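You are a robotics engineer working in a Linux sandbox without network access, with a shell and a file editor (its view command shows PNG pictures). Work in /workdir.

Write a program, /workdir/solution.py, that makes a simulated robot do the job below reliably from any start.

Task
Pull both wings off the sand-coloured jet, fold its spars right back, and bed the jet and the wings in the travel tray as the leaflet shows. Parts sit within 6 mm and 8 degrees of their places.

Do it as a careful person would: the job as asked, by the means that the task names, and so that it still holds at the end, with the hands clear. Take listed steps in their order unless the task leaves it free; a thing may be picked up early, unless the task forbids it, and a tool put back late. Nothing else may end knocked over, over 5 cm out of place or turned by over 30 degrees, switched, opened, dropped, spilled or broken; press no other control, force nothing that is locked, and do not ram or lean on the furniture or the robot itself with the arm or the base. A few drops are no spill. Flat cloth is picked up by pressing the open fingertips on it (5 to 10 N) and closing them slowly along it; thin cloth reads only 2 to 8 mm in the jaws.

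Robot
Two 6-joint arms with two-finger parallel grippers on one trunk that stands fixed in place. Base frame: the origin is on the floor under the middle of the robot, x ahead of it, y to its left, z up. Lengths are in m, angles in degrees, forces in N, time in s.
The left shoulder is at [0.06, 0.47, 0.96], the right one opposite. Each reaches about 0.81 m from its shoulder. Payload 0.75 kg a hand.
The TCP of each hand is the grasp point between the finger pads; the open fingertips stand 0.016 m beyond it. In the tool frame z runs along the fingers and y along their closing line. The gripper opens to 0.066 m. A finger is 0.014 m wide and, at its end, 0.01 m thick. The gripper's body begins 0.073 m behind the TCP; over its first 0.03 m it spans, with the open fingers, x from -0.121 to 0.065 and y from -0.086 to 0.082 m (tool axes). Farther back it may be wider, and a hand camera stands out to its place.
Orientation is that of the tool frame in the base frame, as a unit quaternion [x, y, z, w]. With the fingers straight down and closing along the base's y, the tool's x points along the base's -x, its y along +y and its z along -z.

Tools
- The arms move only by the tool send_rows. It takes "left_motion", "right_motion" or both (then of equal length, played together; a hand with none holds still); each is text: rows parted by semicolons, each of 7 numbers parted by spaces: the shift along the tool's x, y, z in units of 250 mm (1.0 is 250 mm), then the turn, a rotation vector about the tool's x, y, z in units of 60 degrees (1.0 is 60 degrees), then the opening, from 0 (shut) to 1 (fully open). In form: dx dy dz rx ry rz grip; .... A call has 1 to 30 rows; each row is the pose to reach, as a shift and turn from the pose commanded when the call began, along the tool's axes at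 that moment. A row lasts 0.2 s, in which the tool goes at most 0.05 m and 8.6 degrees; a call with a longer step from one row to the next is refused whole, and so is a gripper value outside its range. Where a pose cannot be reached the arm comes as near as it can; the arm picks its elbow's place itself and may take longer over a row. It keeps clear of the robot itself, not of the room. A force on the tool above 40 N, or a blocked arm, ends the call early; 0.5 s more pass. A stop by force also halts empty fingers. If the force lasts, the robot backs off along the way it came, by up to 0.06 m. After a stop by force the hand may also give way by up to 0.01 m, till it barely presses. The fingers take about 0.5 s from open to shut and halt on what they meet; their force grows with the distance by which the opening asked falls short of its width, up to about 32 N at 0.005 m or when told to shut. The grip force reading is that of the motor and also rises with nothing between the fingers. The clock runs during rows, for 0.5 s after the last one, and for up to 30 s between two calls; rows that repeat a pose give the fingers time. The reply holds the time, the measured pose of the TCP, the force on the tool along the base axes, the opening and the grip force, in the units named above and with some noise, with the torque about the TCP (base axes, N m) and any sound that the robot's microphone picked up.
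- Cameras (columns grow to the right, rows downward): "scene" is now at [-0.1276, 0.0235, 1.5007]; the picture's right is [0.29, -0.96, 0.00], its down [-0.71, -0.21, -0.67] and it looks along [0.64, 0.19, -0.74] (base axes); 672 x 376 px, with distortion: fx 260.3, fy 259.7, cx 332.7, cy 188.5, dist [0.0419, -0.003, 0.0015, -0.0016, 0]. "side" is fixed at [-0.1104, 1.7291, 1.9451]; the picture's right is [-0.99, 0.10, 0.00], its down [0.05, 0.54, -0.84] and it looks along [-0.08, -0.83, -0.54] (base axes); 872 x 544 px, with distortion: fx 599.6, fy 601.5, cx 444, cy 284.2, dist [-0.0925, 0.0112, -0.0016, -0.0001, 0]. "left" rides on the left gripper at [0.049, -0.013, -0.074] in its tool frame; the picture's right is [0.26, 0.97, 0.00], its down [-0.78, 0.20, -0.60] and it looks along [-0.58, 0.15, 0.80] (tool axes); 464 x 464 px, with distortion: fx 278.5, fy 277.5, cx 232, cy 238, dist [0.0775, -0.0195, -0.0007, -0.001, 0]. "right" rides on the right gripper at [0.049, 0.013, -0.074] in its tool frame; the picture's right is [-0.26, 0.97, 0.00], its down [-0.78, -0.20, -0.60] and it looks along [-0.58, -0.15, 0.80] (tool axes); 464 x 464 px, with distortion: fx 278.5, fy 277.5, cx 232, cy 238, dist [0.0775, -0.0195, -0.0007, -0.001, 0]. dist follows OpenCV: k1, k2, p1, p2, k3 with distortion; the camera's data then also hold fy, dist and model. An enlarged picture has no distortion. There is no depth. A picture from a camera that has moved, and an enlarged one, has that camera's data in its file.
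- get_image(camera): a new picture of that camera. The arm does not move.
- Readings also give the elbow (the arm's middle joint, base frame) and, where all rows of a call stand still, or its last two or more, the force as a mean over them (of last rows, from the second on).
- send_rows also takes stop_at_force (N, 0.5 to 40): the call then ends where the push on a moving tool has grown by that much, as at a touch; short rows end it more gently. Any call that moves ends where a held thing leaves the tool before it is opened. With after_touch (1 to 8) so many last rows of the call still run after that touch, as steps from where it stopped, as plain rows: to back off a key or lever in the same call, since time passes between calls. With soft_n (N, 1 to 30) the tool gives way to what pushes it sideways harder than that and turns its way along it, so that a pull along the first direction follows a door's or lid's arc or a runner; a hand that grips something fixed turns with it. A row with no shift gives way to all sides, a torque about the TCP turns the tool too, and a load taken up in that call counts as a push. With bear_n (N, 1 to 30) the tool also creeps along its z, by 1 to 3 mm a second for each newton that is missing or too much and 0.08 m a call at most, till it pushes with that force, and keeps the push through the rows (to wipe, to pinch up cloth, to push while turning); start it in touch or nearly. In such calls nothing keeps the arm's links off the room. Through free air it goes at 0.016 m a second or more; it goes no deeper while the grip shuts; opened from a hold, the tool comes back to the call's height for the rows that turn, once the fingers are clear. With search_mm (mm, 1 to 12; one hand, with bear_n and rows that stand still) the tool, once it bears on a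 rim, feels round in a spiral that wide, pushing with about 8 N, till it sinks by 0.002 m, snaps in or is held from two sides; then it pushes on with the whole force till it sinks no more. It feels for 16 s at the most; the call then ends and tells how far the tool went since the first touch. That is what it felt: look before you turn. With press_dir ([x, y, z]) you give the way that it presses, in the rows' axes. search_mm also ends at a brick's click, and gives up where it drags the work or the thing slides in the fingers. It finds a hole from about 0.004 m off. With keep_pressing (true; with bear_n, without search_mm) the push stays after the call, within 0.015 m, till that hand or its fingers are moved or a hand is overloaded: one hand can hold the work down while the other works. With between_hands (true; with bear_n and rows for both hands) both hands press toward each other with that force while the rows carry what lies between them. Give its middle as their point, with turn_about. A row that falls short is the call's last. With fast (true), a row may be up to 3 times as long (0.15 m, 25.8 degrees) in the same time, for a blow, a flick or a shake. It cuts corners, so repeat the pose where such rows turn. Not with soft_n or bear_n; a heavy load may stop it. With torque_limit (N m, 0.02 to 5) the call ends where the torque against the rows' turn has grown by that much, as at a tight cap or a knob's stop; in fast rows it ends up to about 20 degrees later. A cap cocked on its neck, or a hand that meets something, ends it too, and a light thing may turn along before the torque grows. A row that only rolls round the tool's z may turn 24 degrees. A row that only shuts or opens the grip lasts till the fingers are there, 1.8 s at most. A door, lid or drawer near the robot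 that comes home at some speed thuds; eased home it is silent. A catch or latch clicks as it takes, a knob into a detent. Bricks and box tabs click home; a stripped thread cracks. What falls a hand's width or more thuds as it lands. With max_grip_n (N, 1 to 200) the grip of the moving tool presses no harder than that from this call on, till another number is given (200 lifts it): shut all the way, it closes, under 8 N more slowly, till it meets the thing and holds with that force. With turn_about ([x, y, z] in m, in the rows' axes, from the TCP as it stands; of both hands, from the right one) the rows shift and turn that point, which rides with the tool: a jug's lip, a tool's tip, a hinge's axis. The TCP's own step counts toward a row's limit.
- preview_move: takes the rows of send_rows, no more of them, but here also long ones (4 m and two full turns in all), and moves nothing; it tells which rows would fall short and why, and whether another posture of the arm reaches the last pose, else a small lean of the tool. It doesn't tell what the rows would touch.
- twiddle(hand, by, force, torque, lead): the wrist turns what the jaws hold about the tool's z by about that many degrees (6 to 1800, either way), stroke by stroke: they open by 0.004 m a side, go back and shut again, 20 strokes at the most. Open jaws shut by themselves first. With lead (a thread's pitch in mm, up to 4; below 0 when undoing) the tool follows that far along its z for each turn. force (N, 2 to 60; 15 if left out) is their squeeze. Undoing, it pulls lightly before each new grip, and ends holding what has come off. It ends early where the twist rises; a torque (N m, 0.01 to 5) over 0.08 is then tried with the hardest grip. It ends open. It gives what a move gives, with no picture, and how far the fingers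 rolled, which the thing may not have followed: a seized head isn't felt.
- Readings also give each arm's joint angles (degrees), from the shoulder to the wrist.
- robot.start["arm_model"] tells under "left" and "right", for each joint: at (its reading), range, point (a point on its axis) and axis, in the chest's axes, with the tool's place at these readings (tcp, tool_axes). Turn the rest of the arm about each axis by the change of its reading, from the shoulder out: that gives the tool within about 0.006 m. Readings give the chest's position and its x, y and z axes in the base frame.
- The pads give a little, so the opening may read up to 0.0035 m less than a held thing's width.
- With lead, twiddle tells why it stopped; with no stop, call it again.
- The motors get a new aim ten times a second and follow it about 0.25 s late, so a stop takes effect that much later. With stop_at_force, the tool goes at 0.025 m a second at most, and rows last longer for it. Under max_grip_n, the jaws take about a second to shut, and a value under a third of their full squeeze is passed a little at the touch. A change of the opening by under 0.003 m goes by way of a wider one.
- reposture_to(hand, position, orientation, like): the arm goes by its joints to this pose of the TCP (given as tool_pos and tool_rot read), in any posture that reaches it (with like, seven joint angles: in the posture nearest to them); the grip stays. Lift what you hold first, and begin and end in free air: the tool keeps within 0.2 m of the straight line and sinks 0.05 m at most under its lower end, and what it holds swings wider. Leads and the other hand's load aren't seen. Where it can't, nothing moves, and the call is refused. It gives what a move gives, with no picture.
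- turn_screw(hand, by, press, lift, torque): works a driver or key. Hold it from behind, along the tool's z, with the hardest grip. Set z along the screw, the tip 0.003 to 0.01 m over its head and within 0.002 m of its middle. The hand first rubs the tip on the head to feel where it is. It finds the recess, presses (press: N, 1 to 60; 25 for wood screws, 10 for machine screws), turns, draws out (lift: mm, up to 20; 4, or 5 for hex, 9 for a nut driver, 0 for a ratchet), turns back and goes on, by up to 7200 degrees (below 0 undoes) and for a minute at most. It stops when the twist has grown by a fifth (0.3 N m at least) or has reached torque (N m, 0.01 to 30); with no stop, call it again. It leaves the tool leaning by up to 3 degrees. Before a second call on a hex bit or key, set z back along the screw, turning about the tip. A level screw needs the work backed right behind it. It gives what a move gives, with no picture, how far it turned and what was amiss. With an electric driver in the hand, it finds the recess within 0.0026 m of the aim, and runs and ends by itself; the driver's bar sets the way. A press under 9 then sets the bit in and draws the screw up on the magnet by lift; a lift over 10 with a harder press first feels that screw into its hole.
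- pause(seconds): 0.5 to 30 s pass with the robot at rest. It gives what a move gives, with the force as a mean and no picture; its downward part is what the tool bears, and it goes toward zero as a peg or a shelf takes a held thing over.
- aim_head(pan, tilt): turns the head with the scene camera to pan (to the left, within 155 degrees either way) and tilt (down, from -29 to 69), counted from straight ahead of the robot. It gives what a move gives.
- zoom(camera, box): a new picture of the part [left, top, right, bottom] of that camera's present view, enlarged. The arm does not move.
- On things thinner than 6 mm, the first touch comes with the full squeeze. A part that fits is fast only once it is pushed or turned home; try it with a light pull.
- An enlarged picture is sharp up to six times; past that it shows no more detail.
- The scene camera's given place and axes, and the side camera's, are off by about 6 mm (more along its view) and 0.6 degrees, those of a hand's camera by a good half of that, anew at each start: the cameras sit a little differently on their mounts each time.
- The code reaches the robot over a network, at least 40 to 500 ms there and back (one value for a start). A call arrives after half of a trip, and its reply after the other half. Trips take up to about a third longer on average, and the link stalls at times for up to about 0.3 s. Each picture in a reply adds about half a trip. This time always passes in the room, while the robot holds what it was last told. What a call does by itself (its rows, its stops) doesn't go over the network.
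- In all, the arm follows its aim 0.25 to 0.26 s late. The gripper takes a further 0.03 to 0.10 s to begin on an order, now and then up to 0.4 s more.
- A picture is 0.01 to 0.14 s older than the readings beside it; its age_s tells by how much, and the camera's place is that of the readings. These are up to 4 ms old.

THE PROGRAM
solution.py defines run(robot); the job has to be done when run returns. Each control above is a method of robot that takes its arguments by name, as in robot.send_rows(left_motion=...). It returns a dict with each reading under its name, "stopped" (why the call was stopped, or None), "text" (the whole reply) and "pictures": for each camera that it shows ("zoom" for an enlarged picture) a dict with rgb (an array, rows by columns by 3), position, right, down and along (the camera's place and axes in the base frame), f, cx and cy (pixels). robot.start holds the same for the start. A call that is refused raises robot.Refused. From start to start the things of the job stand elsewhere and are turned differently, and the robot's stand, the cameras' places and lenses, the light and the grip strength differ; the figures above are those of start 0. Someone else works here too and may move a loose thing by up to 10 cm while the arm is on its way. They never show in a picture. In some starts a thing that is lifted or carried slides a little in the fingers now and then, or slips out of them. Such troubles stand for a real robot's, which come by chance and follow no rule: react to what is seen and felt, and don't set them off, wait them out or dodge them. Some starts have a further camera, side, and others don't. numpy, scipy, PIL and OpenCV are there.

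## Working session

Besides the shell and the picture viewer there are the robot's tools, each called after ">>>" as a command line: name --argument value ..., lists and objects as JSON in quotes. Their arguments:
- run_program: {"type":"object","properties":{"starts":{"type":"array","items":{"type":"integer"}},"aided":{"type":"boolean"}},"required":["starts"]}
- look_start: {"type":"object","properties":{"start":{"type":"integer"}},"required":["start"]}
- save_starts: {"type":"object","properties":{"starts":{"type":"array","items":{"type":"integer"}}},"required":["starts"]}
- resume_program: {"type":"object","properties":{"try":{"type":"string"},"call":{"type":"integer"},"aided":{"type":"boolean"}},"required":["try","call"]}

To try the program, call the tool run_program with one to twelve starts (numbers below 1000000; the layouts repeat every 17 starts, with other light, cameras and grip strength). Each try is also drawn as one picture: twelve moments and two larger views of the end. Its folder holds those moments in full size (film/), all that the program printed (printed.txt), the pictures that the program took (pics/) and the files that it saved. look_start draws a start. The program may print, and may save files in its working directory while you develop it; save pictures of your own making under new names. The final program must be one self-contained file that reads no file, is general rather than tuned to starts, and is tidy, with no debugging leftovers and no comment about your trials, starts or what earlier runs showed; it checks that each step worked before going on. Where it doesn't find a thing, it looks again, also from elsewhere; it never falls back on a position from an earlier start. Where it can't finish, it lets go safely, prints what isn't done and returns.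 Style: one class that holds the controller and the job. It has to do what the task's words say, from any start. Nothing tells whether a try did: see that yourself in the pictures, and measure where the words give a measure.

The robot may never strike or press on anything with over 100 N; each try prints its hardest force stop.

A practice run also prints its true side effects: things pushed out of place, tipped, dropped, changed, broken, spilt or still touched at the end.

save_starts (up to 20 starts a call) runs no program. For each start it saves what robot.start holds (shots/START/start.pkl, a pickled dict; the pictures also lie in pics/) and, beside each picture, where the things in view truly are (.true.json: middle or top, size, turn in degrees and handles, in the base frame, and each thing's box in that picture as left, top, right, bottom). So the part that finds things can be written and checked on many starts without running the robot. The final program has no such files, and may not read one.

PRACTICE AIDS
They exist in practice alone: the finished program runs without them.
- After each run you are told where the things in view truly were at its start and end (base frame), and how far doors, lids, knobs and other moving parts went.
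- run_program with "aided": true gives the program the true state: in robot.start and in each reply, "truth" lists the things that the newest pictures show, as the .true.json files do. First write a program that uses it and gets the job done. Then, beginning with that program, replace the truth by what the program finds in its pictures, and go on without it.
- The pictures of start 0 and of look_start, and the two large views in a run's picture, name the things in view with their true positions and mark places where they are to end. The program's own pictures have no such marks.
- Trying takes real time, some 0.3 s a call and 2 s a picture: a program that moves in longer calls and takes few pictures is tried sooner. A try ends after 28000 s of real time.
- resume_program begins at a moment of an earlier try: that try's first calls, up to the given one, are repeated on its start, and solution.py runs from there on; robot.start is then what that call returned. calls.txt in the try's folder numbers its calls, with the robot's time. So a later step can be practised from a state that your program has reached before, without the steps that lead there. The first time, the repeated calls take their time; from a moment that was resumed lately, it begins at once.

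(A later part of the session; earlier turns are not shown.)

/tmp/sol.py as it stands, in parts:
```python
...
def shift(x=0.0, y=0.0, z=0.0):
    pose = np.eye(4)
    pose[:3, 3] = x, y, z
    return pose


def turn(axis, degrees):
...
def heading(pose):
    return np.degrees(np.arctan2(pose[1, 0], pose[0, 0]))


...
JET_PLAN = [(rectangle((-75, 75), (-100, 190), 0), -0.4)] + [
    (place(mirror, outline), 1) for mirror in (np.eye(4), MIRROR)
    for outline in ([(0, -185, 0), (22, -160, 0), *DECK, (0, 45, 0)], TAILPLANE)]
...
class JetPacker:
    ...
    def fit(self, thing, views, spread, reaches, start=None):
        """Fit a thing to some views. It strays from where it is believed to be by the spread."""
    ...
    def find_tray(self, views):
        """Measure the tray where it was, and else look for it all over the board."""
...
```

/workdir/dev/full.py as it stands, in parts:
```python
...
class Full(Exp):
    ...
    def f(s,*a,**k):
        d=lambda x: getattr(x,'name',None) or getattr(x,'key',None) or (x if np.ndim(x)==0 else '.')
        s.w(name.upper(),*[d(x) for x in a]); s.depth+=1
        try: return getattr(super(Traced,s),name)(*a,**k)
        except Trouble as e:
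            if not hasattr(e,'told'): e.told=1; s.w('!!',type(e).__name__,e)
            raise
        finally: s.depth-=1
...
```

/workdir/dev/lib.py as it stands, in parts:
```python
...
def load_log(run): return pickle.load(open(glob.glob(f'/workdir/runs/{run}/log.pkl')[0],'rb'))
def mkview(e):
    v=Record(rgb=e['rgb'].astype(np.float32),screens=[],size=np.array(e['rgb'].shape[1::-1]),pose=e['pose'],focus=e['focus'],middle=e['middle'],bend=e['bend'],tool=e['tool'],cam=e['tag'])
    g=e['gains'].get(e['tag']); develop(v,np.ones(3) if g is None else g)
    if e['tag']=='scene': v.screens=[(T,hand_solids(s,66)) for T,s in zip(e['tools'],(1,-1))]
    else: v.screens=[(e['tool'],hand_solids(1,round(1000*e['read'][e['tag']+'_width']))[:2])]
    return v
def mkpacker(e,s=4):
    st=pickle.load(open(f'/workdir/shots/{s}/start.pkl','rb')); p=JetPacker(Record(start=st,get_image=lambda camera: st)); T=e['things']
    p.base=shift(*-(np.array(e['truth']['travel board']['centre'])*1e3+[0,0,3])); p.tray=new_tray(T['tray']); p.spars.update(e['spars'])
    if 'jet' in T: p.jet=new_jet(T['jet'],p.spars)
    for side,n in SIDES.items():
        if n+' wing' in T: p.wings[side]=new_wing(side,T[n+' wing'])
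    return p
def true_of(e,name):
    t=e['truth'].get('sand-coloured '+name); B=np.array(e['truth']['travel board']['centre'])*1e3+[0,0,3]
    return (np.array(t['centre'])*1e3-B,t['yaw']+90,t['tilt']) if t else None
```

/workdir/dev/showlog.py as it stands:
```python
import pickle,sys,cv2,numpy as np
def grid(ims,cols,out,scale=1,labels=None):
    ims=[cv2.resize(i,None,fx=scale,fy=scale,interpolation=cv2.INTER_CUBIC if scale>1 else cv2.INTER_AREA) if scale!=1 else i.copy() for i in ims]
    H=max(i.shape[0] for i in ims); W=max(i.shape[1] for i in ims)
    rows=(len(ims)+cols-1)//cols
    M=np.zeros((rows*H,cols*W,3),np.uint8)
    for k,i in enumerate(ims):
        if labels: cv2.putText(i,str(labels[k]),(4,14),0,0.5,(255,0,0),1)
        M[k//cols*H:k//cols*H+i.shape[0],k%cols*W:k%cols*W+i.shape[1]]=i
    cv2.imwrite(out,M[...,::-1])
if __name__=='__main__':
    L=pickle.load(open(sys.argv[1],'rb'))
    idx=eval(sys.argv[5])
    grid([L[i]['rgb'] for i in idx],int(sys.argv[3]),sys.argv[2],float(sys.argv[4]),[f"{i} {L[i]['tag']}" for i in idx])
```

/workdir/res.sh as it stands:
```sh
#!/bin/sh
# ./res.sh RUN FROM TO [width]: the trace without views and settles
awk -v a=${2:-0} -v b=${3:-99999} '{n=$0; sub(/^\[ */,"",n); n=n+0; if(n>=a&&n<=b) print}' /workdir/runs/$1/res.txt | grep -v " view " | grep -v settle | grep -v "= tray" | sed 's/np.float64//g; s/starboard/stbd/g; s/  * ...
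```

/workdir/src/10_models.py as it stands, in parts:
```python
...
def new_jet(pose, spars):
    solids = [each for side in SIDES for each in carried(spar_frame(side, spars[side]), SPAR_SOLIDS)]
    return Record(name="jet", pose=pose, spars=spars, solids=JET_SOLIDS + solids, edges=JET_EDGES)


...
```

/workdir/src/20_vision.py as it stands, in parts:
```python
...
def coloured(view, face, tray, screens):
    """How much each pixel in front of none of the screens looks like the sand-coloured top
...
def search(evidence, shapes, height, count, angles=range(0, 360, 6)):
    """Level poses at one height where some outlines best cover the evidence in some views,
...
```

```bash
cd /workdir; python3 - <<'E'
import pickle,numpy as np
np.set_printoptions(precision=1,suppress=True,linewidth=200)
for run,a,b in (('047_start50',137,146),('047_start41',82,89)):
    for m in pickle.load(open(f'runs/{run}/moves.pkl','rb')):
        if a<=m['n']<=b: print(m['n'],m['rows'],m['aim'],m['read'],m['F'],m['R'][:3,3]-m['A'][:3,3])
E
./res.sh 047_start50 130 200 150 | grep "plan\|STOW\|LIFT\|= jet\|follow" | head -14; ./res.sh 047_start41 70 135 150 | grep "plan\|STOW\|= jet"; cat /tmp/r1.txt /tmp/r2.txt | cut -c1-130
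```

```text
137 7 [ 43.8  63.5  40.2  41.7  46.7 108.9] [ 43.7  64.8  40.2  41.4  47.2 109. ] [ 2.2  1.3 -0.1] [ -3.2  -3.9 -18. ]
138 2 [ 43.8  63.5  40.2  41.7  46.7 108.9] [ 43.7  64.8  40.7  42.   46.8 108.7] [4.7 3.4 0.6] [ -3.3  -3.9 -19. ]
139 8 [ 43.7  61.5  40.4  40.8  48.  110.6] [ 43.6  63.7  41.1  40.7  47.9 110.2] [ 2.6  2.2 -3.9] [ -4.1  -6.1 -32.1]
141 6 [ 43.9  58.4  41.2  38.8  49.2 113.3] [ 43.9  62.7  41.7  38.7  49.5 113.2] [ 7.6  7.5 -7.6] [ -7.5  -7.9 -55.7]
144 22 [ 42.1  59.2  51.9  42.5  46.5 106. ] [ 42.1  59.3  51.7  42.4  46.7 106. ] [-6.1 -5.6  2.1] [0. 0. 0.]
145 5 [ 42.2  58.   51.4  42.5  46.4 106. ] [ 42.2  59.3  51.6  42.7  46.7 105.9] [ 1.1  1.1 -3. ] [ -4.3  -2.3 -15.7]
146 2 [ 42.2  58.   51.4  42.5  46.4 106. ] [ 42.2  59.3  51.5  42.7  46.7 105.9] [ 0.  -0.5 -1.3] [ -4.4  -1.8 -15. ]
82 2 [ 53.2  58.1  54.1  30.3  22.9 129.9] [ 53.   59.2  54.6  30.9  23.  129.2] [0.2 0.5 0.4] [ -1.9  -4.9 -17.7]
83 8 [ 53.1  56.   54.1  28.9  24.5 131.4] [ 52.9  57.5  55.6  29.2  24.6 131.3] [ 0.5  0.8 -2.4] [ -5.   -8.2 -29. ]
85 7 [ 54.3  55.5  44.2  13.3  38.5 148.2] [ 54.4  58.   43.6  13.1  39.6 148.2] [ 2.   3.4 -3.2] [ -3.9  -3.  -28.9]
88 22 [ 51.8  55.5  55.9  16.9  36.  140.8] [ 51.8  55.5  55.9  16.9  36.1 140.8] [-4.  -6.6 -1.8] [0. 0. 0.]
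89 5 [ 51.8  54.3  55.3  16.8  36.  140.8] [ 52.1  55.6  55.1  16.3  36.3 141.6] [-0.9 -1.2 -2.7] [ -3.9  -1.4 -14.3]
[131 336s] follow 0.84 n82 step[-0.4 0.3 0.1 0.1 0.2 0.1] jet [10.6 225.3 -0.3] h0.2 t0.2 | err [-0.3 0.2 -0.3] dh0.2 tt0
[134 340s] follow 0.91 n68 step[-0.1 -0.3 0.1 -0.1 0.1 -0. ] jet [10.5 224.9 -0.2] h0.2 t0.2 | err [-0.3 -0.1 -0.2] dh0.2 tt0
[138 348s] LIFT right 20
[140 351s] follow 0.88 n50 step[-0.5 -5.1 3.1 -1.1 0.6 0.3] jet [9.9 219.8 2.9] h0.5 t1.3 | err [-0.3 -0.3 -0.1] dh0.5 tt1
[143 353s] follow 0.94 n300 step[-5.4 -4. 0.4 -1.3 1. -0.5] jet [4.5 215.8 3.3] h-0.0 t3.0 | err [0.2 -0.2 -0.7] dh-0.0 tt3
[152 371s] = jet [-1.4 200.5 -0.2] h1.7 t0.1 | err [0.6 -0.4 -0.2] dh-0.3 tt0
[152 371s] STOW jet
[152 371s] plan jet right (0, -1, 35, 1) -> [-19.9 -215. 7. ] h-0 t0 0.2s
[154 381s] follow 0.83 n76 step[-0.5 0.5 -0.1 0.2 0. 0.2] jet [-1.9 201. -0.3] h1.8 t0.0 | err [0.1 -0. -0.3] dh-0.2 tt0
[156 383s] follow 0.86 n53 step[0.4 -0.7 0.1 -0.1 -0.1 -0.2] jet [-1.5 200.2 -0.2] h1.7 t0.1 | err [0.5 -0.7 -0.2] dh-0.3 tt0
[165 400s] LIFT right 20
[167 402s] follow 0.85 n42 step[-0.8 -4.1 9.8 -1.2 0.7 0.1] jet [-2.3 196.2 9.6] h1.7 t1.4 | err [0.2 -1.7 -0.4] dh-0.3 tt1
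[170 405s] follow 0.94 n298 step[1.2 2.7 30.1 1.1 -0.6 -0. ] jet [-1. 198.9 39.7] h1.7 t0.3 | err [-0.1 0.1 -0.3] dh-0.3 tt0
[173 411s] follow 0.93 n306 step[-5.2 -179.8 2.3 -0.2 0.2 -1.1] jet [-6.3 19.1 42. ] h0.7 t0.5 | err [-0.2 -1.5 0. ] dh-0.3 tt0
[71 212s] = jet [6. 253.4 -0.2] h-12.8 t0.1 | err [-0.1 0.3 -0.2] dh0.2 tt0
[71 212s] STOW jet
[71 212s] plan jet right (0, -1, 45, 1) -> [-20. -214.9 7. ] h-0 t0 0.2s
[97 263s] = jet [-5.3 226.9 -0.1] h-8.7 t0.2 | err [-0.5 -0.1 -0.1] dh0.3 tt0
[97 263s] STOW jet
[97 263s] plan jet right (0, -1, 35, 1) -> [-20. -214.9 7. ] h-0 t0 0.1s
```

```bash
cd /workdir/dev; cat > t60.py <<'E'
from lib import *
L=load_log('047_start48'); p=mkpacker(L[3]); views=[mkview(L[i]) for i in (3,4)]; p.find_tray(views)
ev=[(v,coloured(v,1,p.tray.pose,[])) for v in views]
for sc,pose in search(ev,JET_PLAN,52,4,range(0,360,4)): print(sc,pose[:3,3],heading(pose))
t=true_of(L[4],'jet'); T=shift(*t[0][:2])@turn('z',t[1]); f=p.fit(new_jet(T,p.spars),views,(15,15,2,1.5,1.5,8),(9,6,3,2)); print(f.pose[:3,3],heading(f.pose),f.score,f.support.sum(),len(f.support))
v=views[0]; g=lambda a: np.dstack([np.clip(a*127+127,0,255).astype(np.uint8)]*3)
grid([g(ev[0][1]),g(v.warm)],2,'/workdir/v/a.png')
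E
python3 t60.py; cat /tmp/r1.txt /tmp/r2.txt | cut -c1-130
```

```text
874.5814208984375 [ 48. 136.  52.] 172.0
873.525390625 [ 44. 148.  52.] 148.0
759.2388916015625 [ 36. 136.  52.] 132.0
739.834228515625 [ 60. 220.  52.] 56.0
[107.84 272.77  -1.15] -32.932889509864786 0.4595225188398278 142.91150335918644 311
045_start32 77 starboard err [ 0.06 -4.35  0.55] t14/12 sc0.55 w3.78 first 69 6
045_start32 537 starboard err [ 3.45 -2.77 -0.91] t0/0 sc0.89 w3.09 first 5 2
045_start32 14 surveys
043_start7 13 surveys
```

View /workdir/v/a.png

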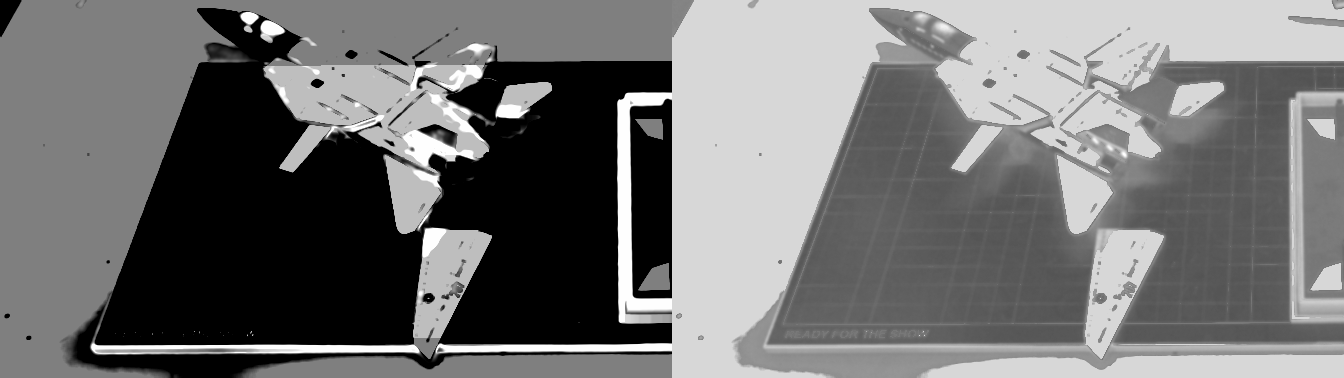

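```bash
cd /workdir; wc -l src/*.py; tail -30 /tmp/r1.txt; tail -30 /tmp/r2.txt; ps aux | grep python | head
```

```text
   255 src/00_head.py
   176 src/10_models.py
   260 src/20_vision.py
    85 src/30_grips.py
   190 src/40_robot.py
   168 src/50_look.py
   225 src/60_find.py
   243 src/70_plan.py
   313 src/80_skills.py
   108 src/90_job.py
  2023 total
045_start32 77 starboard err [ 0.06 -4.35  0.55] t14/12 sc0.55 w3.78 first 69 6
045_start32 537 starboard err [ 3.45 -2.77 -0.91] t0/0 sc0.89 w3.09 first 5 2
045_start32 14 surveys
043_start7 13 surveys
045_start27 12 surveys
agent     3831  0.0  0.0   4320  2632 ?        S    20:20   0:00 grep python
```

```bash
cd /workdir; cat src/00_head.py src/10_models.py src/20_vision.py
```

```text
"""Pack the model jet: wings off, spars back, jet and wings into the travel tray.

Lengths are in millimetres and poses are 4 x 4 matrices. The working frame is the board's: its
origin lies in the middle of the cutting mat, x points away from the robot, y to its left, z up.
Every picture is registered to the mat's grid and the tray, which also calibrates the arm that
took it. The parts are found and followed by matching their outlines in these pictures.
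"""
from collections import Counter
from contextlib import suppress
from functools import lru_cache, partial
from itertools import product
from types import SimpleNamespace as Record

import cv2
import numpy as np
from scipy.ndimage import gaussian_filter1d
from scipy.spatial import ConvexHull, cKDTree
from scipy.spatial.transform import Rotation

UP = np.array([0.0, 0.0, 1.0])
NOWHERE = np.zeros((0, 3))
MOST_STEPS, PATIENCE = 30, {"stow": 4, "fold": 4, "turn_over": 4, "take_off": 2}
JOLTS = np.vstack([np.eye(6), -np.eye(6)]) * (10, 10, 10, 10, 10, 8)


# ---------------------------------------------------------------- poses

def shift(x=0.0, y=0.0, z=0.0):
    pose = np.eye(4)
    pose[:3, 3] = x, y, z
    return pose


def turn(axis, degrees):
    pose = np.eye(4)
    i, j = {"x": (1, 2), "y": (2, 0), "z": (0, 1)}[axis]
    pose[i, i] = pose[j, j] = np.cos(np.radians(degrees))
    pose[j, i] = np.sin(np.radians(degrees))
    pose[i, j] = -pose[j, i]
    return pose


def frame(axes, origin):
    pose = np.eye(4)
    pose[:3, :3], pose[:3, 3] = axes, origin
    return pose


def inverse(pose):
    return frame(pose[:3, :3].T, -pose[:3, 3] @ pose[:3, :3])


def place(pose, points):
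    return np.asarray(points, float) @ pose[:3, :3].T + pose[:3, 3]


def unit(vectors):
    return vectors / (np.linalg.norm(vectors, axis=-1, keepdims=True) + 1e-12)


def nudge(pose, step):
    """Shift a pose by step[:3] and turn it about its own origin by step[3:] (degrees)."""
    spin = Rotation.from_rotvec(step[3:], degrees=True).as_matrix()
    return frame(spin @ pose[:3, :3], pose[:3, 3] + step[:3])


def gap(start, goal):
    """The step that nudges start onto goal."""
    spin = Rotation.from_matrix(goal[:3, :3] @ start[:3, :3].T).as_rotvec(degrees=True)
    return np.r_[goal[:3, 3] - start[:3, 3], spin]


def apart(start, goal):
    """Distance and angle between two poses."""
    return np.linalg.norm(gap(start, goal).reshape(2, 3), axis=1)


def heading(pose):
    return np.degrees(np.arctan2(pose[1, 0], pose[0, 0]))


def levelled(pose):
    return shift(*pose[:3, 3]) @ turn("z", heading(pose))


def lean(pose):
    """How far a pose's z axis is from the vertical."""
    return np.degrees(np.arccos(min(1.0, abs(pose[2, 2]))))


# ---------------------------------------------------------------- the arms

UPPER_ARM, FOREARM, WRIST, ELBOW_SET = 305.94, 300.0, 200.0, 11.31
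JOINT_LOW = np.array([-120, -90, 26, -110, 8, -168])
JOINT_HIGH = np.array([120, 66, 165, 110, 122, 168])
FULL_OPENING, FINGERTIP = 66.0, 16.0
DOWN = turn("y", 180)
STAND_FRONT, STAND_TOP = 174.0, 844.0

# By how much friction holds each joint back from its command, turning back and turning onward.
JOINT_LAG = np.array([[-0.15, -1.8, -0.75, -0.12, -0.1, -0.15], [0.13, -0.25, -0.1, 0.15, 0.2, 0.15]])
JOINT_CLOSE = np.array([0.04, 0.05, 0.07, 0.15, 0.12, 0.2])

# Spread of an arm's unknown errors: its foot's pose, joint zeros, tool shift and joint slack.
ARM_SPREAD = np.r_[8, 8, 8, 0.3, 0.3, 0.7, 0.7, 1, 1.2, 3, 3, 3, 3, 2, 2,
                   0.12, 0.2, 0.2, 0.4, 0.4, 0.4]


def forward(joints):
    """The tool's pose, seen from the shoulder."""
    waist, shoulder, elbow, roll, pitch, twist = joints
    return (turn("z", waist) @ turn("y", shoulder + ELBOW_SET) @ shift(z=UPPER_ARM)
            @ turn("y", elbow - ELBOW_SET) @ shift(z=FOREARM)
            @ turn("z", roll) @ turn("y", pitch) @ turn("z", twist) @ shift(z=WRIST))


def backward(poses):
    """The joints for tool poses seen from the shoulder; out of reach, the arm is stretched."""
    x, y, z = np.moveaxis(poses[..., :3, 3] - WRIST * poses[..., :3, 2], -1, 0)
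    bend = np.arccos(np.clip((x * x + y * y + z * z - UPPER_ARM ** 2 - FOREARM ** 2)
                             / (2 * UPPER_ARM * FOREARM), -1, 1))
    rise = np.arctan2(np.hypot(x, y), z) - np.arctan2(FOREARM * np.sin(bend),
                                                      UPPER_ARM + FOREARM * np.cos(bend))
    waist = np.arctan2(y, x)
    along = np.stack([np.cos(waist) * np.sin(rise + bend), np.sin(waist) * np.sin(rise + bend),
                      np.cos(rise + bend)], -1)
    across = np.stack([-np.sin(waist), np.cos(waist), 0 * waist], -1)
    rest = np.stack([np.cross(across, along), across, along], -2) @ poses[..., :3, :3]
    joints = [waist, rise, bend, np.arctan2(rest[..., 1, 2], rest[..., 0, 2]),
              np.arccos(np.clip(rest[..., 2, 2], -1, 1)), np.arctan2(rest[..., 2, 1], -rest[..., 2, 0])]
    return np.degrees(np.stack(joints, -1)) + [0, -ELBOW_SET, ELBOW_SET, 0, 0, 0]


def parking(side):
    return shift(260, side * 470, 1040) @ DOWN


def tool_at(tips, along, closing):
    """The tool's pose from its fingertips' place, the fingers' direction and their closing line."""
    along = unit(along)
    closing = unit(closing - along * (closing @ along))
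    return frame(np.c_[np.cross(closing, along), closing, along], tips - FINGERTIP * along)


def slanted(bearing, angle):
    """The direction that leans by an angle from the vertical toward a bearing."""
    return (turn("z", bearing) @ turn("y", angle))[:3, 2]


# ---------------------------------------------------------------- shapes

def edges(chain, channel, spacing=5.0, closed=False, inside=None, facing=None):
    """Samples along a chain of edges. The channel is brighter on the chain's left, seen from
    above, or on the side of the point inside; with facing, the chain shows from that side only."""
    chain = np.array(list(chain) + list(chain[:1]) * closed, float)
    points, tangents = [], []
    for start, end in zip(chain[:-1], chain[1:]):
        count = max(1, round(np.linalg.norm(end - start) / spacing))
        points.append(start + np.outer((np.arange(count) + 0.5) / count, end - start))
        tangents.append(np.tile(unit(end - start), (count, 1)))
    points, tangents = np.vstack(points), np.vstack(tangents)
    inward = np.cross(UP, tangents) if inside is None else unit(np.array(inside) - points)
    return Record(channel=channel, points=points, tangents=tangents, inward=inward,
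                  facing=np.zeros_like(points) + (0 if facing is None else facing))


def merged(groups):
    """Join edge samples into one group for each channel."""
    return [Record(channel=channel, **{key: np.vstack([vars(group)[key] for group in groups
                                                       if group.channel == channel])
                                       for key in ("points", "tangents", "inward", "facing")})
            for channel in sorted({group.channel for group in groups})]


def moved(pose, groups):
    axes = pose[:3, :3].T
    return [Record(channel=group.channel, points=place(pose, group.points),
                   tangents=group.tangents @ axes, inward=group.inward @ axes,
                   facing=group.facing @ axes) for group in groups]


def solid(corners):
    """A convex solid: its corners, its face planes and points spread over its skin."""
    corners = np.array(corners, float)
    hull = ConvexHull(corners)
    skin = []
    for triangle in corners[hull.simplices]:
        count = int(np.linalg.norm(triangle - np.roll(triangle, 1, 0), axis=1).max() / 4) + 1
        a, b = np.triu_indices(count + 1)
        skin.append(np.c_[a, b - a, count - b] @ triangle / count)
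    skin = np.vstack(skin)
    skin = skin[np.unique(np.round(skin / 3.5), axis=0, return_index=True)[1]]
    return Record(corners=corners, planes=np.unique(hull.equations.round(4), axis=0),
                  skin=np.vstack([skin, corners]))


def prism(outline, bottom, top):
    return solid([(x, y, z) for x, y in outline for z in (bottom, top)])


def block(xs, ys, zs):
    return solid(list(product(xs, ys, zs)))


def rectangle(xs, ys, z):
    return [(xs[0], ys[0], z), (xs[1], ys[0], z), (xs[1], ys[1], z), (xs[0], ys[1], z)]


def depth(solids, points):
    """How far points lie outside the nearest of some solids (below zero: inside)."""
    return np.min([(points @ each.planes[:, :3].T + each.planes[:, 3]).max(-1)
                   for each in solids], axis=0)


def hidden(solids, points, eye, margin):
    """Which points the solids, grown by the margin, hide from the eye."""
    result = np.zeros(len(points), bool)
    rays = eye - points
    start = 7.0 / np.linalg.norm(rays, axis=1)
    for each in solids:
        height = points @ each.planes[:, :3].T + each.planes[:, 3] - margin
        slope = rays @ each.planes[:, :3].T + 1e-9
        crossing = -height / slope
        enter = np.where(slope < 0, crossing, -np.inf).max(1)
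        leave = np.where(slope > 0, crossing, np.inf).min(1)
        result |= np.maximum(enter, start) < np.minimum(leave, 1)
    return result


MIRROR = np.diag([-1.0, 1, 1, 1])


def carried(pose, solids):
    """Solids moved or mirrored by a pose."""
    return [Record(corners=place(pose, each.corners), skin=place(pose, each.skin),
                   planes=each.planes @ inverse(pose)) for each in solids]


def both_sides(solids):
    return solids + carried(MIRROR, solids)


def skin_of(pose, solids):
    return place(pose, np.vstack([each.skin for each in solids]))


def clearance(pose, solids, points):
    """How far some solids at a pose stay from the points, up to 30 mm."""
    local = place(inverse(pose), points)
    least = 30.0
    for each in solids:
        near = ((local > each.corners.min(0) - least) & (local < each.corners.max(0) + least)).all(1)
        if near.any():
            least = min(least, depth([each], local[near]).min())
    return least

# The cutting mat; the top and the near edge of the table under it; the wall on the right.
MAT, MAT_COLOUR = np.array([168.0, 428.0]), np.array([79.0, 89.0, 104.0])
TABLE, TABLE_EDGE, WALL = -10.0, -205.0, -635.0
MAT_SPACE = [block((-160, 160), (-420, 420), (-1, 0))]
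MAT_EDGES = [edges(rectangle((-168, 168), (-428, 428), 0)[::-1], "warm", 8, closed=True)]
GRID = merged([edges([(x, -410, 0), (x, 410, 0)], "line", 12) for x in [*range(-150, 151, 20), 162]]
              + [edges([(-150, y, 0), (150, y, 0)], "line", 12)
                 for y in [*range(-410, 411, 20), -422, 422]])

# The tray, about its middle on the mat. The jet's nose and the wings' tips point along its y.
TRAY, TRAY_ON_MAT = np.array([123.0, 205.0]), shift(-20, -215)
TRAY_FLOOR, TRAY_RIM, BED_HEIGHT = 7.0, 27.0, 19.0
BED_OUTLINE = [(98, 66.8), (103.3, 197.6), (77.6, 183.1), (37, 80), (77.8, 64.9)]
TRAY_WALLS = ([block((-123, 123), (end * 201, end * 205), (0, TRAY_RIM)) for end in (-1, 1)]
              + both_sides([block((119, 123), (-205, 205), (0, TRAY_RIM))]))
TRAY_SOLIDS = TRAY_WALLS + both_sides(
    [block((32, 108), (88, 96.5), (0, BED_HEIGHT)), block((60, 110), (159, 167.5), (0, BED_HEIGHT))]
    + [block((x - 3, x + 3), (y - 3, y + 3), (0, 25)) for x, y in
       ((35.5, 92.3), (104.8, 92.3), (63.2, 163.2), (106.9, 163.2), (60.7, 67))])
TRAY_PRINTS = both_sides([prism(BED_OUTLINE, TRAY_FLOOR - 1, TRAY_FLOOR + 1)])
TRAY_SPACE = [block((-123, 123), (-205, 205), (0, TRAY_RIM))]
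TRAY_PLAN = [(rectangle((-127, 127), (-209, 209), 0), 1), (rectangle((-112, 112), (-194, 194), 0), -0.15)]
BOARD_PLAN = [(rectangle((-168, 168), (-428, 428), 0), -0.5), (rectangle((-130, 130), (110, 380), 0), 0),
              (rectangle((-143, 103), (-420, -10), 0), 0.3), (rectangle((-133, 93), (-410, -20), 0), -0.3)]
JET_BED = shift(z=TRAY_FLOOR)
WING_BEDS = {side: shift(side * 70.4, 131.2, BED_HEIGHT + 2.5) @ turn("z", side * 90)
             for side in (-1, 1)}

# The room behind the tray, where the leaflet stands.
LEAFLET_SPACE = [solid([(x, y, z) for y in (-420, 90) for x, z in
                        ((205, -10), (270, 275), (420, 275), (420, -10))])]


def tray_edges():
    def on_floor(outline):
        return [(x, y, 6.5) for x, y in outline]
    half = [edges(on_floor(BED_OUTLINE), "light", 4, closed=True),
            edges(on_floor([(118.7, 200), (118.7, -200)]), "warm", 6, facing=(-1, 0, 0)),
            edges(on_floor([(0, 200), (118, 200)]), "warm", 6, facing=(0, -1, 0)),
            edges(on_floor([(118, -201), (0, -201)]), "warm", 6, facing=(0, 1, 0)),
            edges([(119, 202.8, 25.7), (0, 202.8, 25.7)], "warm", 6, facing=(0, -1, 0)),
            edges(rectangle((39.5, 61.5), (-74, -39.4), 13.5), "light", 5, closed=True),
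            edges([(0, 74, 13.5), (12.7, 74, 13.5), (12.7, 100.5, 13.5), (0, 100.5, 13.5)], "light", 5)]
    return merged(half + moved(MIRROR, half))


TRAY_EDGES = tray_edges()

# The jet, about the middle of its footprint: x to starboard, y forward.
DECK = [(23.8, -80.7, 51.5), (46.1, -67.8, 51.8), (52.6, -59.3, 52.4), (68.5, -19.1, 49.5),
        (35.7, 58.8, 47.8), (15.9, 58.8, 48.6)]
TAILPLANE = [(x, y, 37.3) for x, y in ((47.7, -166.5), (55.1, -180.8), (102.1, -189), (111, -181.6),
                                       (108.7, -173), (49, -106.1))]
JET_PATCHES = [[(10.7, 45.5, 58.6), (0, 45.4, 61)], [(39.3, -113.3, 46.1), (27.4, -84.8, 47.5)],
               [(9.1, -182.3, 40.1), (17.1, -155.5, 43)],
               [(18.8, 1, 53), (28.6, 1, 53), (28.6, -9.7, 53), (18.8, -9.7, 53), (18.8, 1, 53)],
               [(21.3, 45.7, 50.7), (28.1, 45.7, 50.7), (28.1, 26, 52.1), (21.3, 26, 52.1),
                (21.3, 45.7, 50.7)]]
JET_SEAMS = [[(42.3, -20, 53), (42.3, -62, 52.7)], [(23.2, -38, 53.3), (23.2, -76, 52.5)],
             [(24, -37, 52.8), (57, -37.8, 52.2)], [(24, -55.9, 52.8), (50, -55.8, 52.2)],
             [(0, -95.1, 49.8), (26, -95.1, 49)]]
JET_SOLIDS = (
    [solid([(side * x, y, z) for side in (-1, 1) for x, y, top in DECK[1:5] for z in (42, top + 1)]),
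     solid([(side * x, y, z) for side in (-1, 1) for x, y, z in
            ((46, -165, 20), (46, -165, 40), (46, -60, 47), (14, -60, 54), (40, -60, 20),
             (35, 50, 22), (35, 50, 45), (9, -186, 40), (9, -186, 36))]),
     solid([(side * x, y, z) for side in (-1, 1) for x, y, z in
            ((6, -55, 53), (15, 47, 52), (8, 47, 64), (6, 85, 69), (6, 118, 65), (15, 125, 45),
             (15, 47, 35), (10, 47, 28), (10, 125, 28), (8, 160, 44), (8, 160, 30), (1, 190, 33))]),
     block((-5, 5), (80, 94), (0, 30))]
    + both_sides([solid([(x, y, z + rise) for x, y, z in TAILPLANE for rise in (-1.5, 1.5)]),
                  solid([(x + side, y, z) for side in (-2, 2) for x, y, z in
                         ((28.4, -108, 50), (28, -170, 44), (35, -190, 100), (35, -168, 100))]),
                  block((46, 55), (-68, -48), (0, 40))]))


def jet_edges():
    half = ([edges(chain, "warm", 4) for chain in (DECK, TAILPLANE, *JET_PATCHES)]
            + [edges(seam, "seam", 5) for seam in JET_SEAMS])
< truncated lines 336-416 >
... = hand_solids(side, opening)
    return np.vstack([each.corners for each in solids] + [skin_of(np.eye(4), solids)[::25]])


def finger_edges(opening):
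    """The fingers' outline as the hand's camera sees it, in the tool's frame."""
    groups = []
    for side in (-1, 1):
        def at(x, y, z):
            return x, side * (opening / 2 + y), z
        inside = at(0, 6, -5)
        groups += [edges([at(3.5, 0, 16), at(-3.5, 0, 16)], "dark", 1.5, inside=inside),
                   edges([at(-5.6, 0.2, 14), at(-18.5, 3.8, -22)], "dark", 3, inside=inside),
                   edges([at(5.3, 2.9, 13.7), at(10.6, 14.4, -12.5)], "dark", 3, inside=inside)]
    return merged(groups)


# ---------------------------------------------------------------- pictures

def read_view(picture):
    """A picture with its lens and its camera's reported pose."""
    left, _, right = np.linalg.svd(np.array([picture[key] for key in ("right", "down", "along")]).T)
    return Record(rgb=picture["rgb"].astype(np.float32), screens=[],
                  size=np.array(picture["rgb"].shape[1::-1]),
                  pose=frame(left @ right, 1000 * np.array(picture["position"])),
                  focus=np.array([picture["f"], picture.get("fy", picture["f"])]),
                  middle=np.array([picture["cx"], picture["cy"]]),
                  bend=np.array(picture.get("dist", [0.0] * 5), float))


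def colour_gains(view):
    """The gains that give the mat its own colour, or None where too little of it shows."""
    points = plan_points((0, 210), (160, 210), 0, 8).reshape(-1, 3)
    colours = sample(cv2.blur(view.rgb, (3, 3)), project(view, points[shown(view, points)]))
    colours = colours[colours.min(1) > 45]
    if len(colours) < 300:
        return None
    blueness = colours[:, 2] / colours[:, 0]
    return MAT_COLOUR / np.median(colours[blueness > np.percentile(blueness, 95) - 0.2], axis=0)


def develop(view, gains):
    """Work out the channels in which edges and colours are looked for."""
    rgb = view.rgb * np.float32(gains)
    red, green, blue = cv2.split(rgb)
    soft = cv2.GaussianBlur(green, (0, 0), 1.0)
    floor, roof = (cv2.morphologyEx(soft, kind, np.ones((9, 9)))
                   for kind in (cv2.MORPH_OPEN, cv2.MORPH_CLOSE))
    view.yellow = cv2.GaussianBlur((green - blue) / (green + blue + 20), (0, 0), 1.5)
    mat = cv2.dilate(cv2.morphologyEx(view.yellow, cv2.MORPH_OPEN, np.ones((5, 5))),
                     np.ones((5, 5))) < -0.038
    view.glare = np.clip((cv2.blur(view.rgb[..., 1], (3, 3)) - 235) / 15, 0, 1)
    view.line = np.minimum(1.5 * (soft - floor) / (floor + 15), 0.8) * mat
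    view.seam = np.minimum(0.8 * (roof - soft) / (roof + 15), 0.15) * (view.yellow > 0.03)
    view.light, view.dark, view.floor = green / 150, -np.log(rgb.mean(2) + 8) / 2, floor
    view.warm = np.maximum(((red + green) / 2 - blue) / 70, 1.7 * view.glare - 1)


def coloured(view, face, tray, screens):
    """How much each pixel in front of none of the screens looks like the sand-coloured top
    (face 1) or the grey underside. Against the dark mat, washed-out colour counts as well."""
    mat = (1 - unscreened(view, [(np.eye(4), MAT_SPACE)])) * unscreened(view, [(tray, TRAY_SPACE)])
    if face > 0:
        likeness = np.minimum((view.yellow - 0.058 + 0.028 * mat) / 0.02, (view.floor - 42) / 15)
        likeness = np.clip(likeness, view.glare * (1 + mat / 2) - 1, 1)
    else:
        likeness = np.minimum((0.008 - view.yellow) / 0.012, (view.floor - 125) / 25)
        likeness = np.clip(likeness, -1, 1) * (1 - view.glare) + view.glare * mat / 2
    return likeness * unscreened(view, [*screens, (np.eye(4), LEAFLET_SPACE)])


def project(view, points):
    local = place(inverse(view.pose), points)
    x, y = np.moveaxis(local[..., :2] / np.maximum(local[..., 2:], 1.0), -1, 0)
    k1, k2, p1, p2, _ = view.bend
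    r2 = np.minimum(x * x + y * y, 2.2)
    grow = 1 + k1 * r2 + k2 * r2 * r2
    return np.stack([x * grow + 2 * p1 * x * y + p2 * (r2 + 2 * x * x),
                     y * grow + 2 * p2 * x * y + p1 * (r2 + 2 * y * y)], -1) * view.focus + view.middle


def rays(view, pixels):
    flat = (np.reshape(pixels, (-1, 1, 2)) - view.middle) / view.focus
    flat = cv2.undistortPoints(flat, np.eye(3), view.bend)[:, 0]
    return unit(np.c_[flat, np.ones(len(flat))] @ view.pose[:3, :3].T)


def sample(image, pixels):
    flat = pixels.reshape(-1, 2).astype(np.float32)
    padded = np.pad(flat, ((0, 1000 - len(flat) % 1000), (0, 0))).reshape(-1, 1000, 2)
    values = cv2.remap(image, padded, None, cv2.INTER_LINEAR)
    return values.reshape(-1, *image.shape[2:])[:len(flat)].reshape(pixels.shape[:-1] + image.shape[2:])


def plan_points(middle, half, height, cell):
    """A square raster of points at one height; its columns run along x and its rows along y."""
    xs, ys = (np.arange(-reach, reach + 1e-6, cell) + centre for centre, reach in zip(middle, half))
    return np.stack([*np.meshgrid(xs, ys), np.full((len(ys), len(xs)), float(height))], -1)


def shown(view, points, screens=(), margin=1.5):
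    """Which points are in the picture and behind none of the screens, given as (pose, solids)."""
    pixels = project(view, points)
    seen = ((pixels > 3) & (pixels < view.size - 4)).all(1)
    seen &= (points - view.pose[:3, 3]) @ view.pose[:3, 2] > 20
    for pose, solids in [*view.screens, *screens]:
        into = inverse(pose)
        seen[seen] = ~hidden(solids, place(into, points[seen]), place(into, view.pose[:3, 3]), margin)
    return seen


def visible(view, groups, pose, screens=(), margin=1.5, backdrops=(), within=np.inf):
    """The samples of a model at this pose that the view shows, in the model's frame. An
    outline does not show against the backdrops, which are as light as the model."""
    result, eye = [], view.pose[:3, 3]
    for group, there in zip(groups, moved(pose, groups)):
        keep = ((eye - there.points) * there.facing).sum(1) >= 0
        keep &= np.linalg.norm(eye - there.points, axis=1) < within
        if keep.any():
            keep[keep] = shown(view, there.points[keep], screens, margin)
        if backdrops and group.channel != "seam":
            keep[keep] = shown(view, 2 * there.points[keep] - eye, backdrops, margin)
        if keep.any():
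            result.append(Record(channel=group.channel, **{
                key: vars(group)[key][keep] for key in ("points", "tangents", "inward", "facing")}))
    return result


def unscreened(view, screens):
    """The picture's mask: one where none of the screens shows, and zero elsewhere."""
    mask = np.ones(view.size[::-1], np.float32)
    for pose, solids in [*view.screens, *screens]:
        for each in solids:
            points = place(pose, each.skin[::len(each.skin) // 300 + 1])
            points = np.vstack([points, place(pose, each.corners)])
            points = points[(points - view.pose[:3, 3]) @ view.pose[:3, 2] > 15]
            if len(points) > 2:
                cv2.fillConvexPoly(mask, cv2.convexHull(project(view, points).astype(np.int32)), 0)
    return cv2.erode(mask, np.ones((7, 7)))


def match(view, group, reach):
    """Look across each edge sample, up to reach (mm), for its edge in the picture. Gives the
    planes through the camera in which the edges lie, their strengths and the mm in a pixel."""
    pixels = project(view, group.points)
    along = unit(project(view, group.points + group.tangents) - pixels)
    across = along[:, ::-1] * (-1, 1)
    sideways = ((project(view, group.points + group.inward) - pixels) * across).sum(1)
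    across *= np.where(sideways < 0, -1, 1)[:, None]
    grain = (group.points - view.pose[:3, 3]) @ view.pose[:3, 2] / view.focus[0]
    limit = np.maximum(reach / grain, 2.0)
    if group.channel == "line":
        limit = np.minimum(limit, 9 * np.abs(sideways))
    steps = np.arange(-np.ceil(limit.max()) - 2, np.ceil(limit.max()) + 2.1, 0.5)
    line = pixels[:, None] + across[:, None] * steps[:, None]
    profile = sum(sample(vars(view)[group.channel], line + along[:, None] * k) for k in (-1.5, 0, 1.5))
    if group.channel in ("line", "seam"):
        answer = gaussian_filter1d(profile, 1, axis=1) * (np.abs(sideways) > 0.4)[:, None]
    else:
        answer = gaussian_filter1d(profile, 2, axis=1, order=1) * 3
    peaks = (answer >= np.roll(answer, 1, 1)) & (answer > np.roll(answer, -1, 1))
    nearness = 1 - 0.5 * (steps / limit[:, None]) ** 2
    worth = np.minimum(answer, 0.6 + 0.2 * answer) * peaks * nearness * (nearness > 0.5)
    best = np.clip(worth.argmax(1), 1, len(steps) - 2)
    before, peak, after = (answer[np.arange(len(best)), best + k] for k in (-1, 0, 1))
    offset = steps[best] + np.clip(0.25 * (after - before) / (2 * peak - before - after + 1e-9), -1, 1)
    found = pixels + across * offset[:, None]
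    planes = unit(np.cross(rays(view, found), rays(view, found + along)))
    return planes, np.clip((peak - 0.1) / 0.2, 0, 1) * (worth.max(1) > 0), grain


def align(pose, sightings, prior, spread, reaches):
    """Fit a model's pose to its visible edges in some views, given as (view, samples) pairs.
    Gives the pose, what the pictures tell of it (an information matrix) and each sample's fit."""
    belief = np.linalg.inv(spread)
    told, support = np.zeros((6, 6)), np.zeros(0)
    for reach in reaches:
        found = [(own.points, np.broadcast_to(view.pose[:3, 3], own.points.shape),
                  *match(view, there, reach))
                 for view, groups in sightings for own, there in zip(groups, moved(pose, groups))]
        if not found:
            break
        points, eyes, planes, strength, grain = (np.concatenate(column) for column in zip(*found))
        noise = np.hypot(0.5, 0.6 * grain)
        for _ in range(4):
            there = place(pose, points)
            miss = ((there - eyes) * planes).sum(1)
            slopes = np.c_[planes, np.radians(np.cross(there - pose[:3, 3], planes))]
            weight = strength / (1 + (miss / np.maximum(reach / 3, noise)) ** 2) ** 2
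            weight = weight / noise ** 2 * min(0.5, 40 / (strength.sum() + 1))
            told = (slopes * weight[:, None]).T @ slopes
            pull = slopes.T @ (weight * miss) + belief @ gap(prior, pose)
            pose = nudge(pose, -np.linalg.solve(told + belief, pull))
        support = strength * np.exp(-0.5 * (miss / (1.5 * noise)) ** 2)
    return Record(pose=pose, told=told, support=support,
                  score=support.mean() if len(support) else 0.0)


def grid_turn(view):
    """The turn of a camera (a rotation vector) that makes the lines on the mat square."""
    ends = cv2.createLineSegmentDetector().detect(view.rgb[..., 1].astype(np.uint8))[0]
    ends = np.zeros((0, 2, 2)) if ends is None else ends.reshape(-1, 2, 2).astype(float)
    length = np.linalg.norm(ends[:, 0] - ends[:, 1], axis=1)
    keep = (length > 12) & (sample(view.yellow, ends.mean(1)) < -0.025) if len(ends) else []
    if np.sum(keep) < 15:
        return None
    planes = unit(np.cross(rays(view, ends[keep, 0]), rays(view, ends[keep, 1])))
    length = length[keep]
    trials = Rotation.from_rotvec(list(product(np.arange(-10, 10.1), repeat=3)), degrees=True)
    miss = np.abs(trials.as_matrix()[:, :2] @ planes.T).min(1)
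    best = trials[int((np.exp(-0.5 * (miss / 0.015) ** 2) @ length).argmax())]
    for _ in range(8):
        turned = best.apply(planes)
        axes = np.eye(3)[np.abs(turned[:, :2]).argmin(1)]
        miss, slopes = (turned * axes).sum(1), np.cross(turned, axes)
        weighted = slopes.T * length * np.exp(-0.5 * (miss / 0.01) ** 2)
        best = Rotation.from_rotvec(-np.linalg.solve(weighted @ slopes + 0.1 * np.eye(3),
                                                     weighted @ miss)) * best
    return best.as_rotvec(degrees=True)


def paint(shapes, angle, half, cell, ground=0.0):
    """A plan of some outlines, each given with its value, turned by an angle about the origin."""
    plan = np.full((2 * int(half[1] / cell) + 1, 2 * int(half[0] / cell) + 1), ground, np.float32)
    for outline, value in shapes:
        corners = place(turn("z", angle), outline)[:, :2] / cell + np.array(plan.shape[::-1]) // 2
        cv2.fillPoly(plan, [np.round(corners * 16).astype(np.int32)], value, shift=4)
    return plan


def search(evidence, shapes, height, count, angles=range(0, 360, 6)):
    """Level poses at one height where some outlines best cover the evidence in some views,
    given as (view, picture) pairs. Gives (score, pose) pairs, the best first."""
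    middle, half, cell = np.array([-20, 20]), np.array([420, 600]), 4
    points = plan_points(middle, half, height, cell)
    plan = sum(sample(picture, project(view, points)) for view, picture in evidence)
    reach = max(np.linalg.norm(np.array(outline)[:, :2], axis=1).max() for outline, _ in shapes) + cell
    found = []
    for angle in angles:
        pattern = paint(shapes, angle, (reach, reach), cell)
        _, score, _, corner = cv2.minMaxLoc(cv2.matchTemplate(plan, pattern, cv2.TM_CCORR))
        spot = middle - half + cell * (np.array(corner) + len(pattern) // 2)
        found.append((score, shift(*spot, height) @ turn("z", angle)))
    return distinct(found, count, (15, 13))


def distinct(found, count, spacing):
    """The best few of some (score, pose) pairs that lie a distance or an angle apart."""
    best = []
    for score, pose in sorted(found, key=lambda pair: -pair[0]):
        if len(best) < count and all((apart(pose, other) > spacing).any() for _, other in best):
            best.append((score, pose))
    return best


def find_board(view):
    """Fit the board in a wide view whose camera is given in the robot's base frame. It is darker
    and bluer than the table; of the places where that holds, the one whose edges fit best wins."""
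    middle, half, cell = np.array([520, 0]), np.array([420, 720]), 6
    evidence = np.clip(view.warm, -0.4, 0.4) - np.clip(view.dark - np.percentile(view.dark, 40), -0.1, 0.3)
    found = []
    for height in range(640, 861, 10):
        plan = sample(np.float32(evidence), project(view, plan_points(middle, half, height, cell)))
        for angle in range(-12, 13, 3):
            pattern = paint(BOARD_PLAN, angle, MAT + 30, cell, 0.3)
            scores = cv2.matchTemplate(plan, pattern, cv2.TM_CCOEFF_NORMED)
            for _ in range(2):
                _, score, _, corner = cv2.minMaxLoc(scores)
                cv2.circle(scores, corner, 15, 0, -1)
                spot = middle - half + cell * (np.array(corner) + np.array(pattern.shape[::-1]) // 2)
                found.append((score, shift(*spot, height) @ turn("z", angle)))
    marks = MAT_EDGES + moved(TRAY_ON_MAT, TRAY_EDGES)
    return max((align(pose, [(view, visible(view, marks, pose))], pose, np.diag([900.0] * 3 + [1, 1, 9]),
                      (30, 20, 14, 9, 6)) for _, pose in distinct(found, 8, (45, 20))),
               key=lambda fit: fit.support.sum())
```

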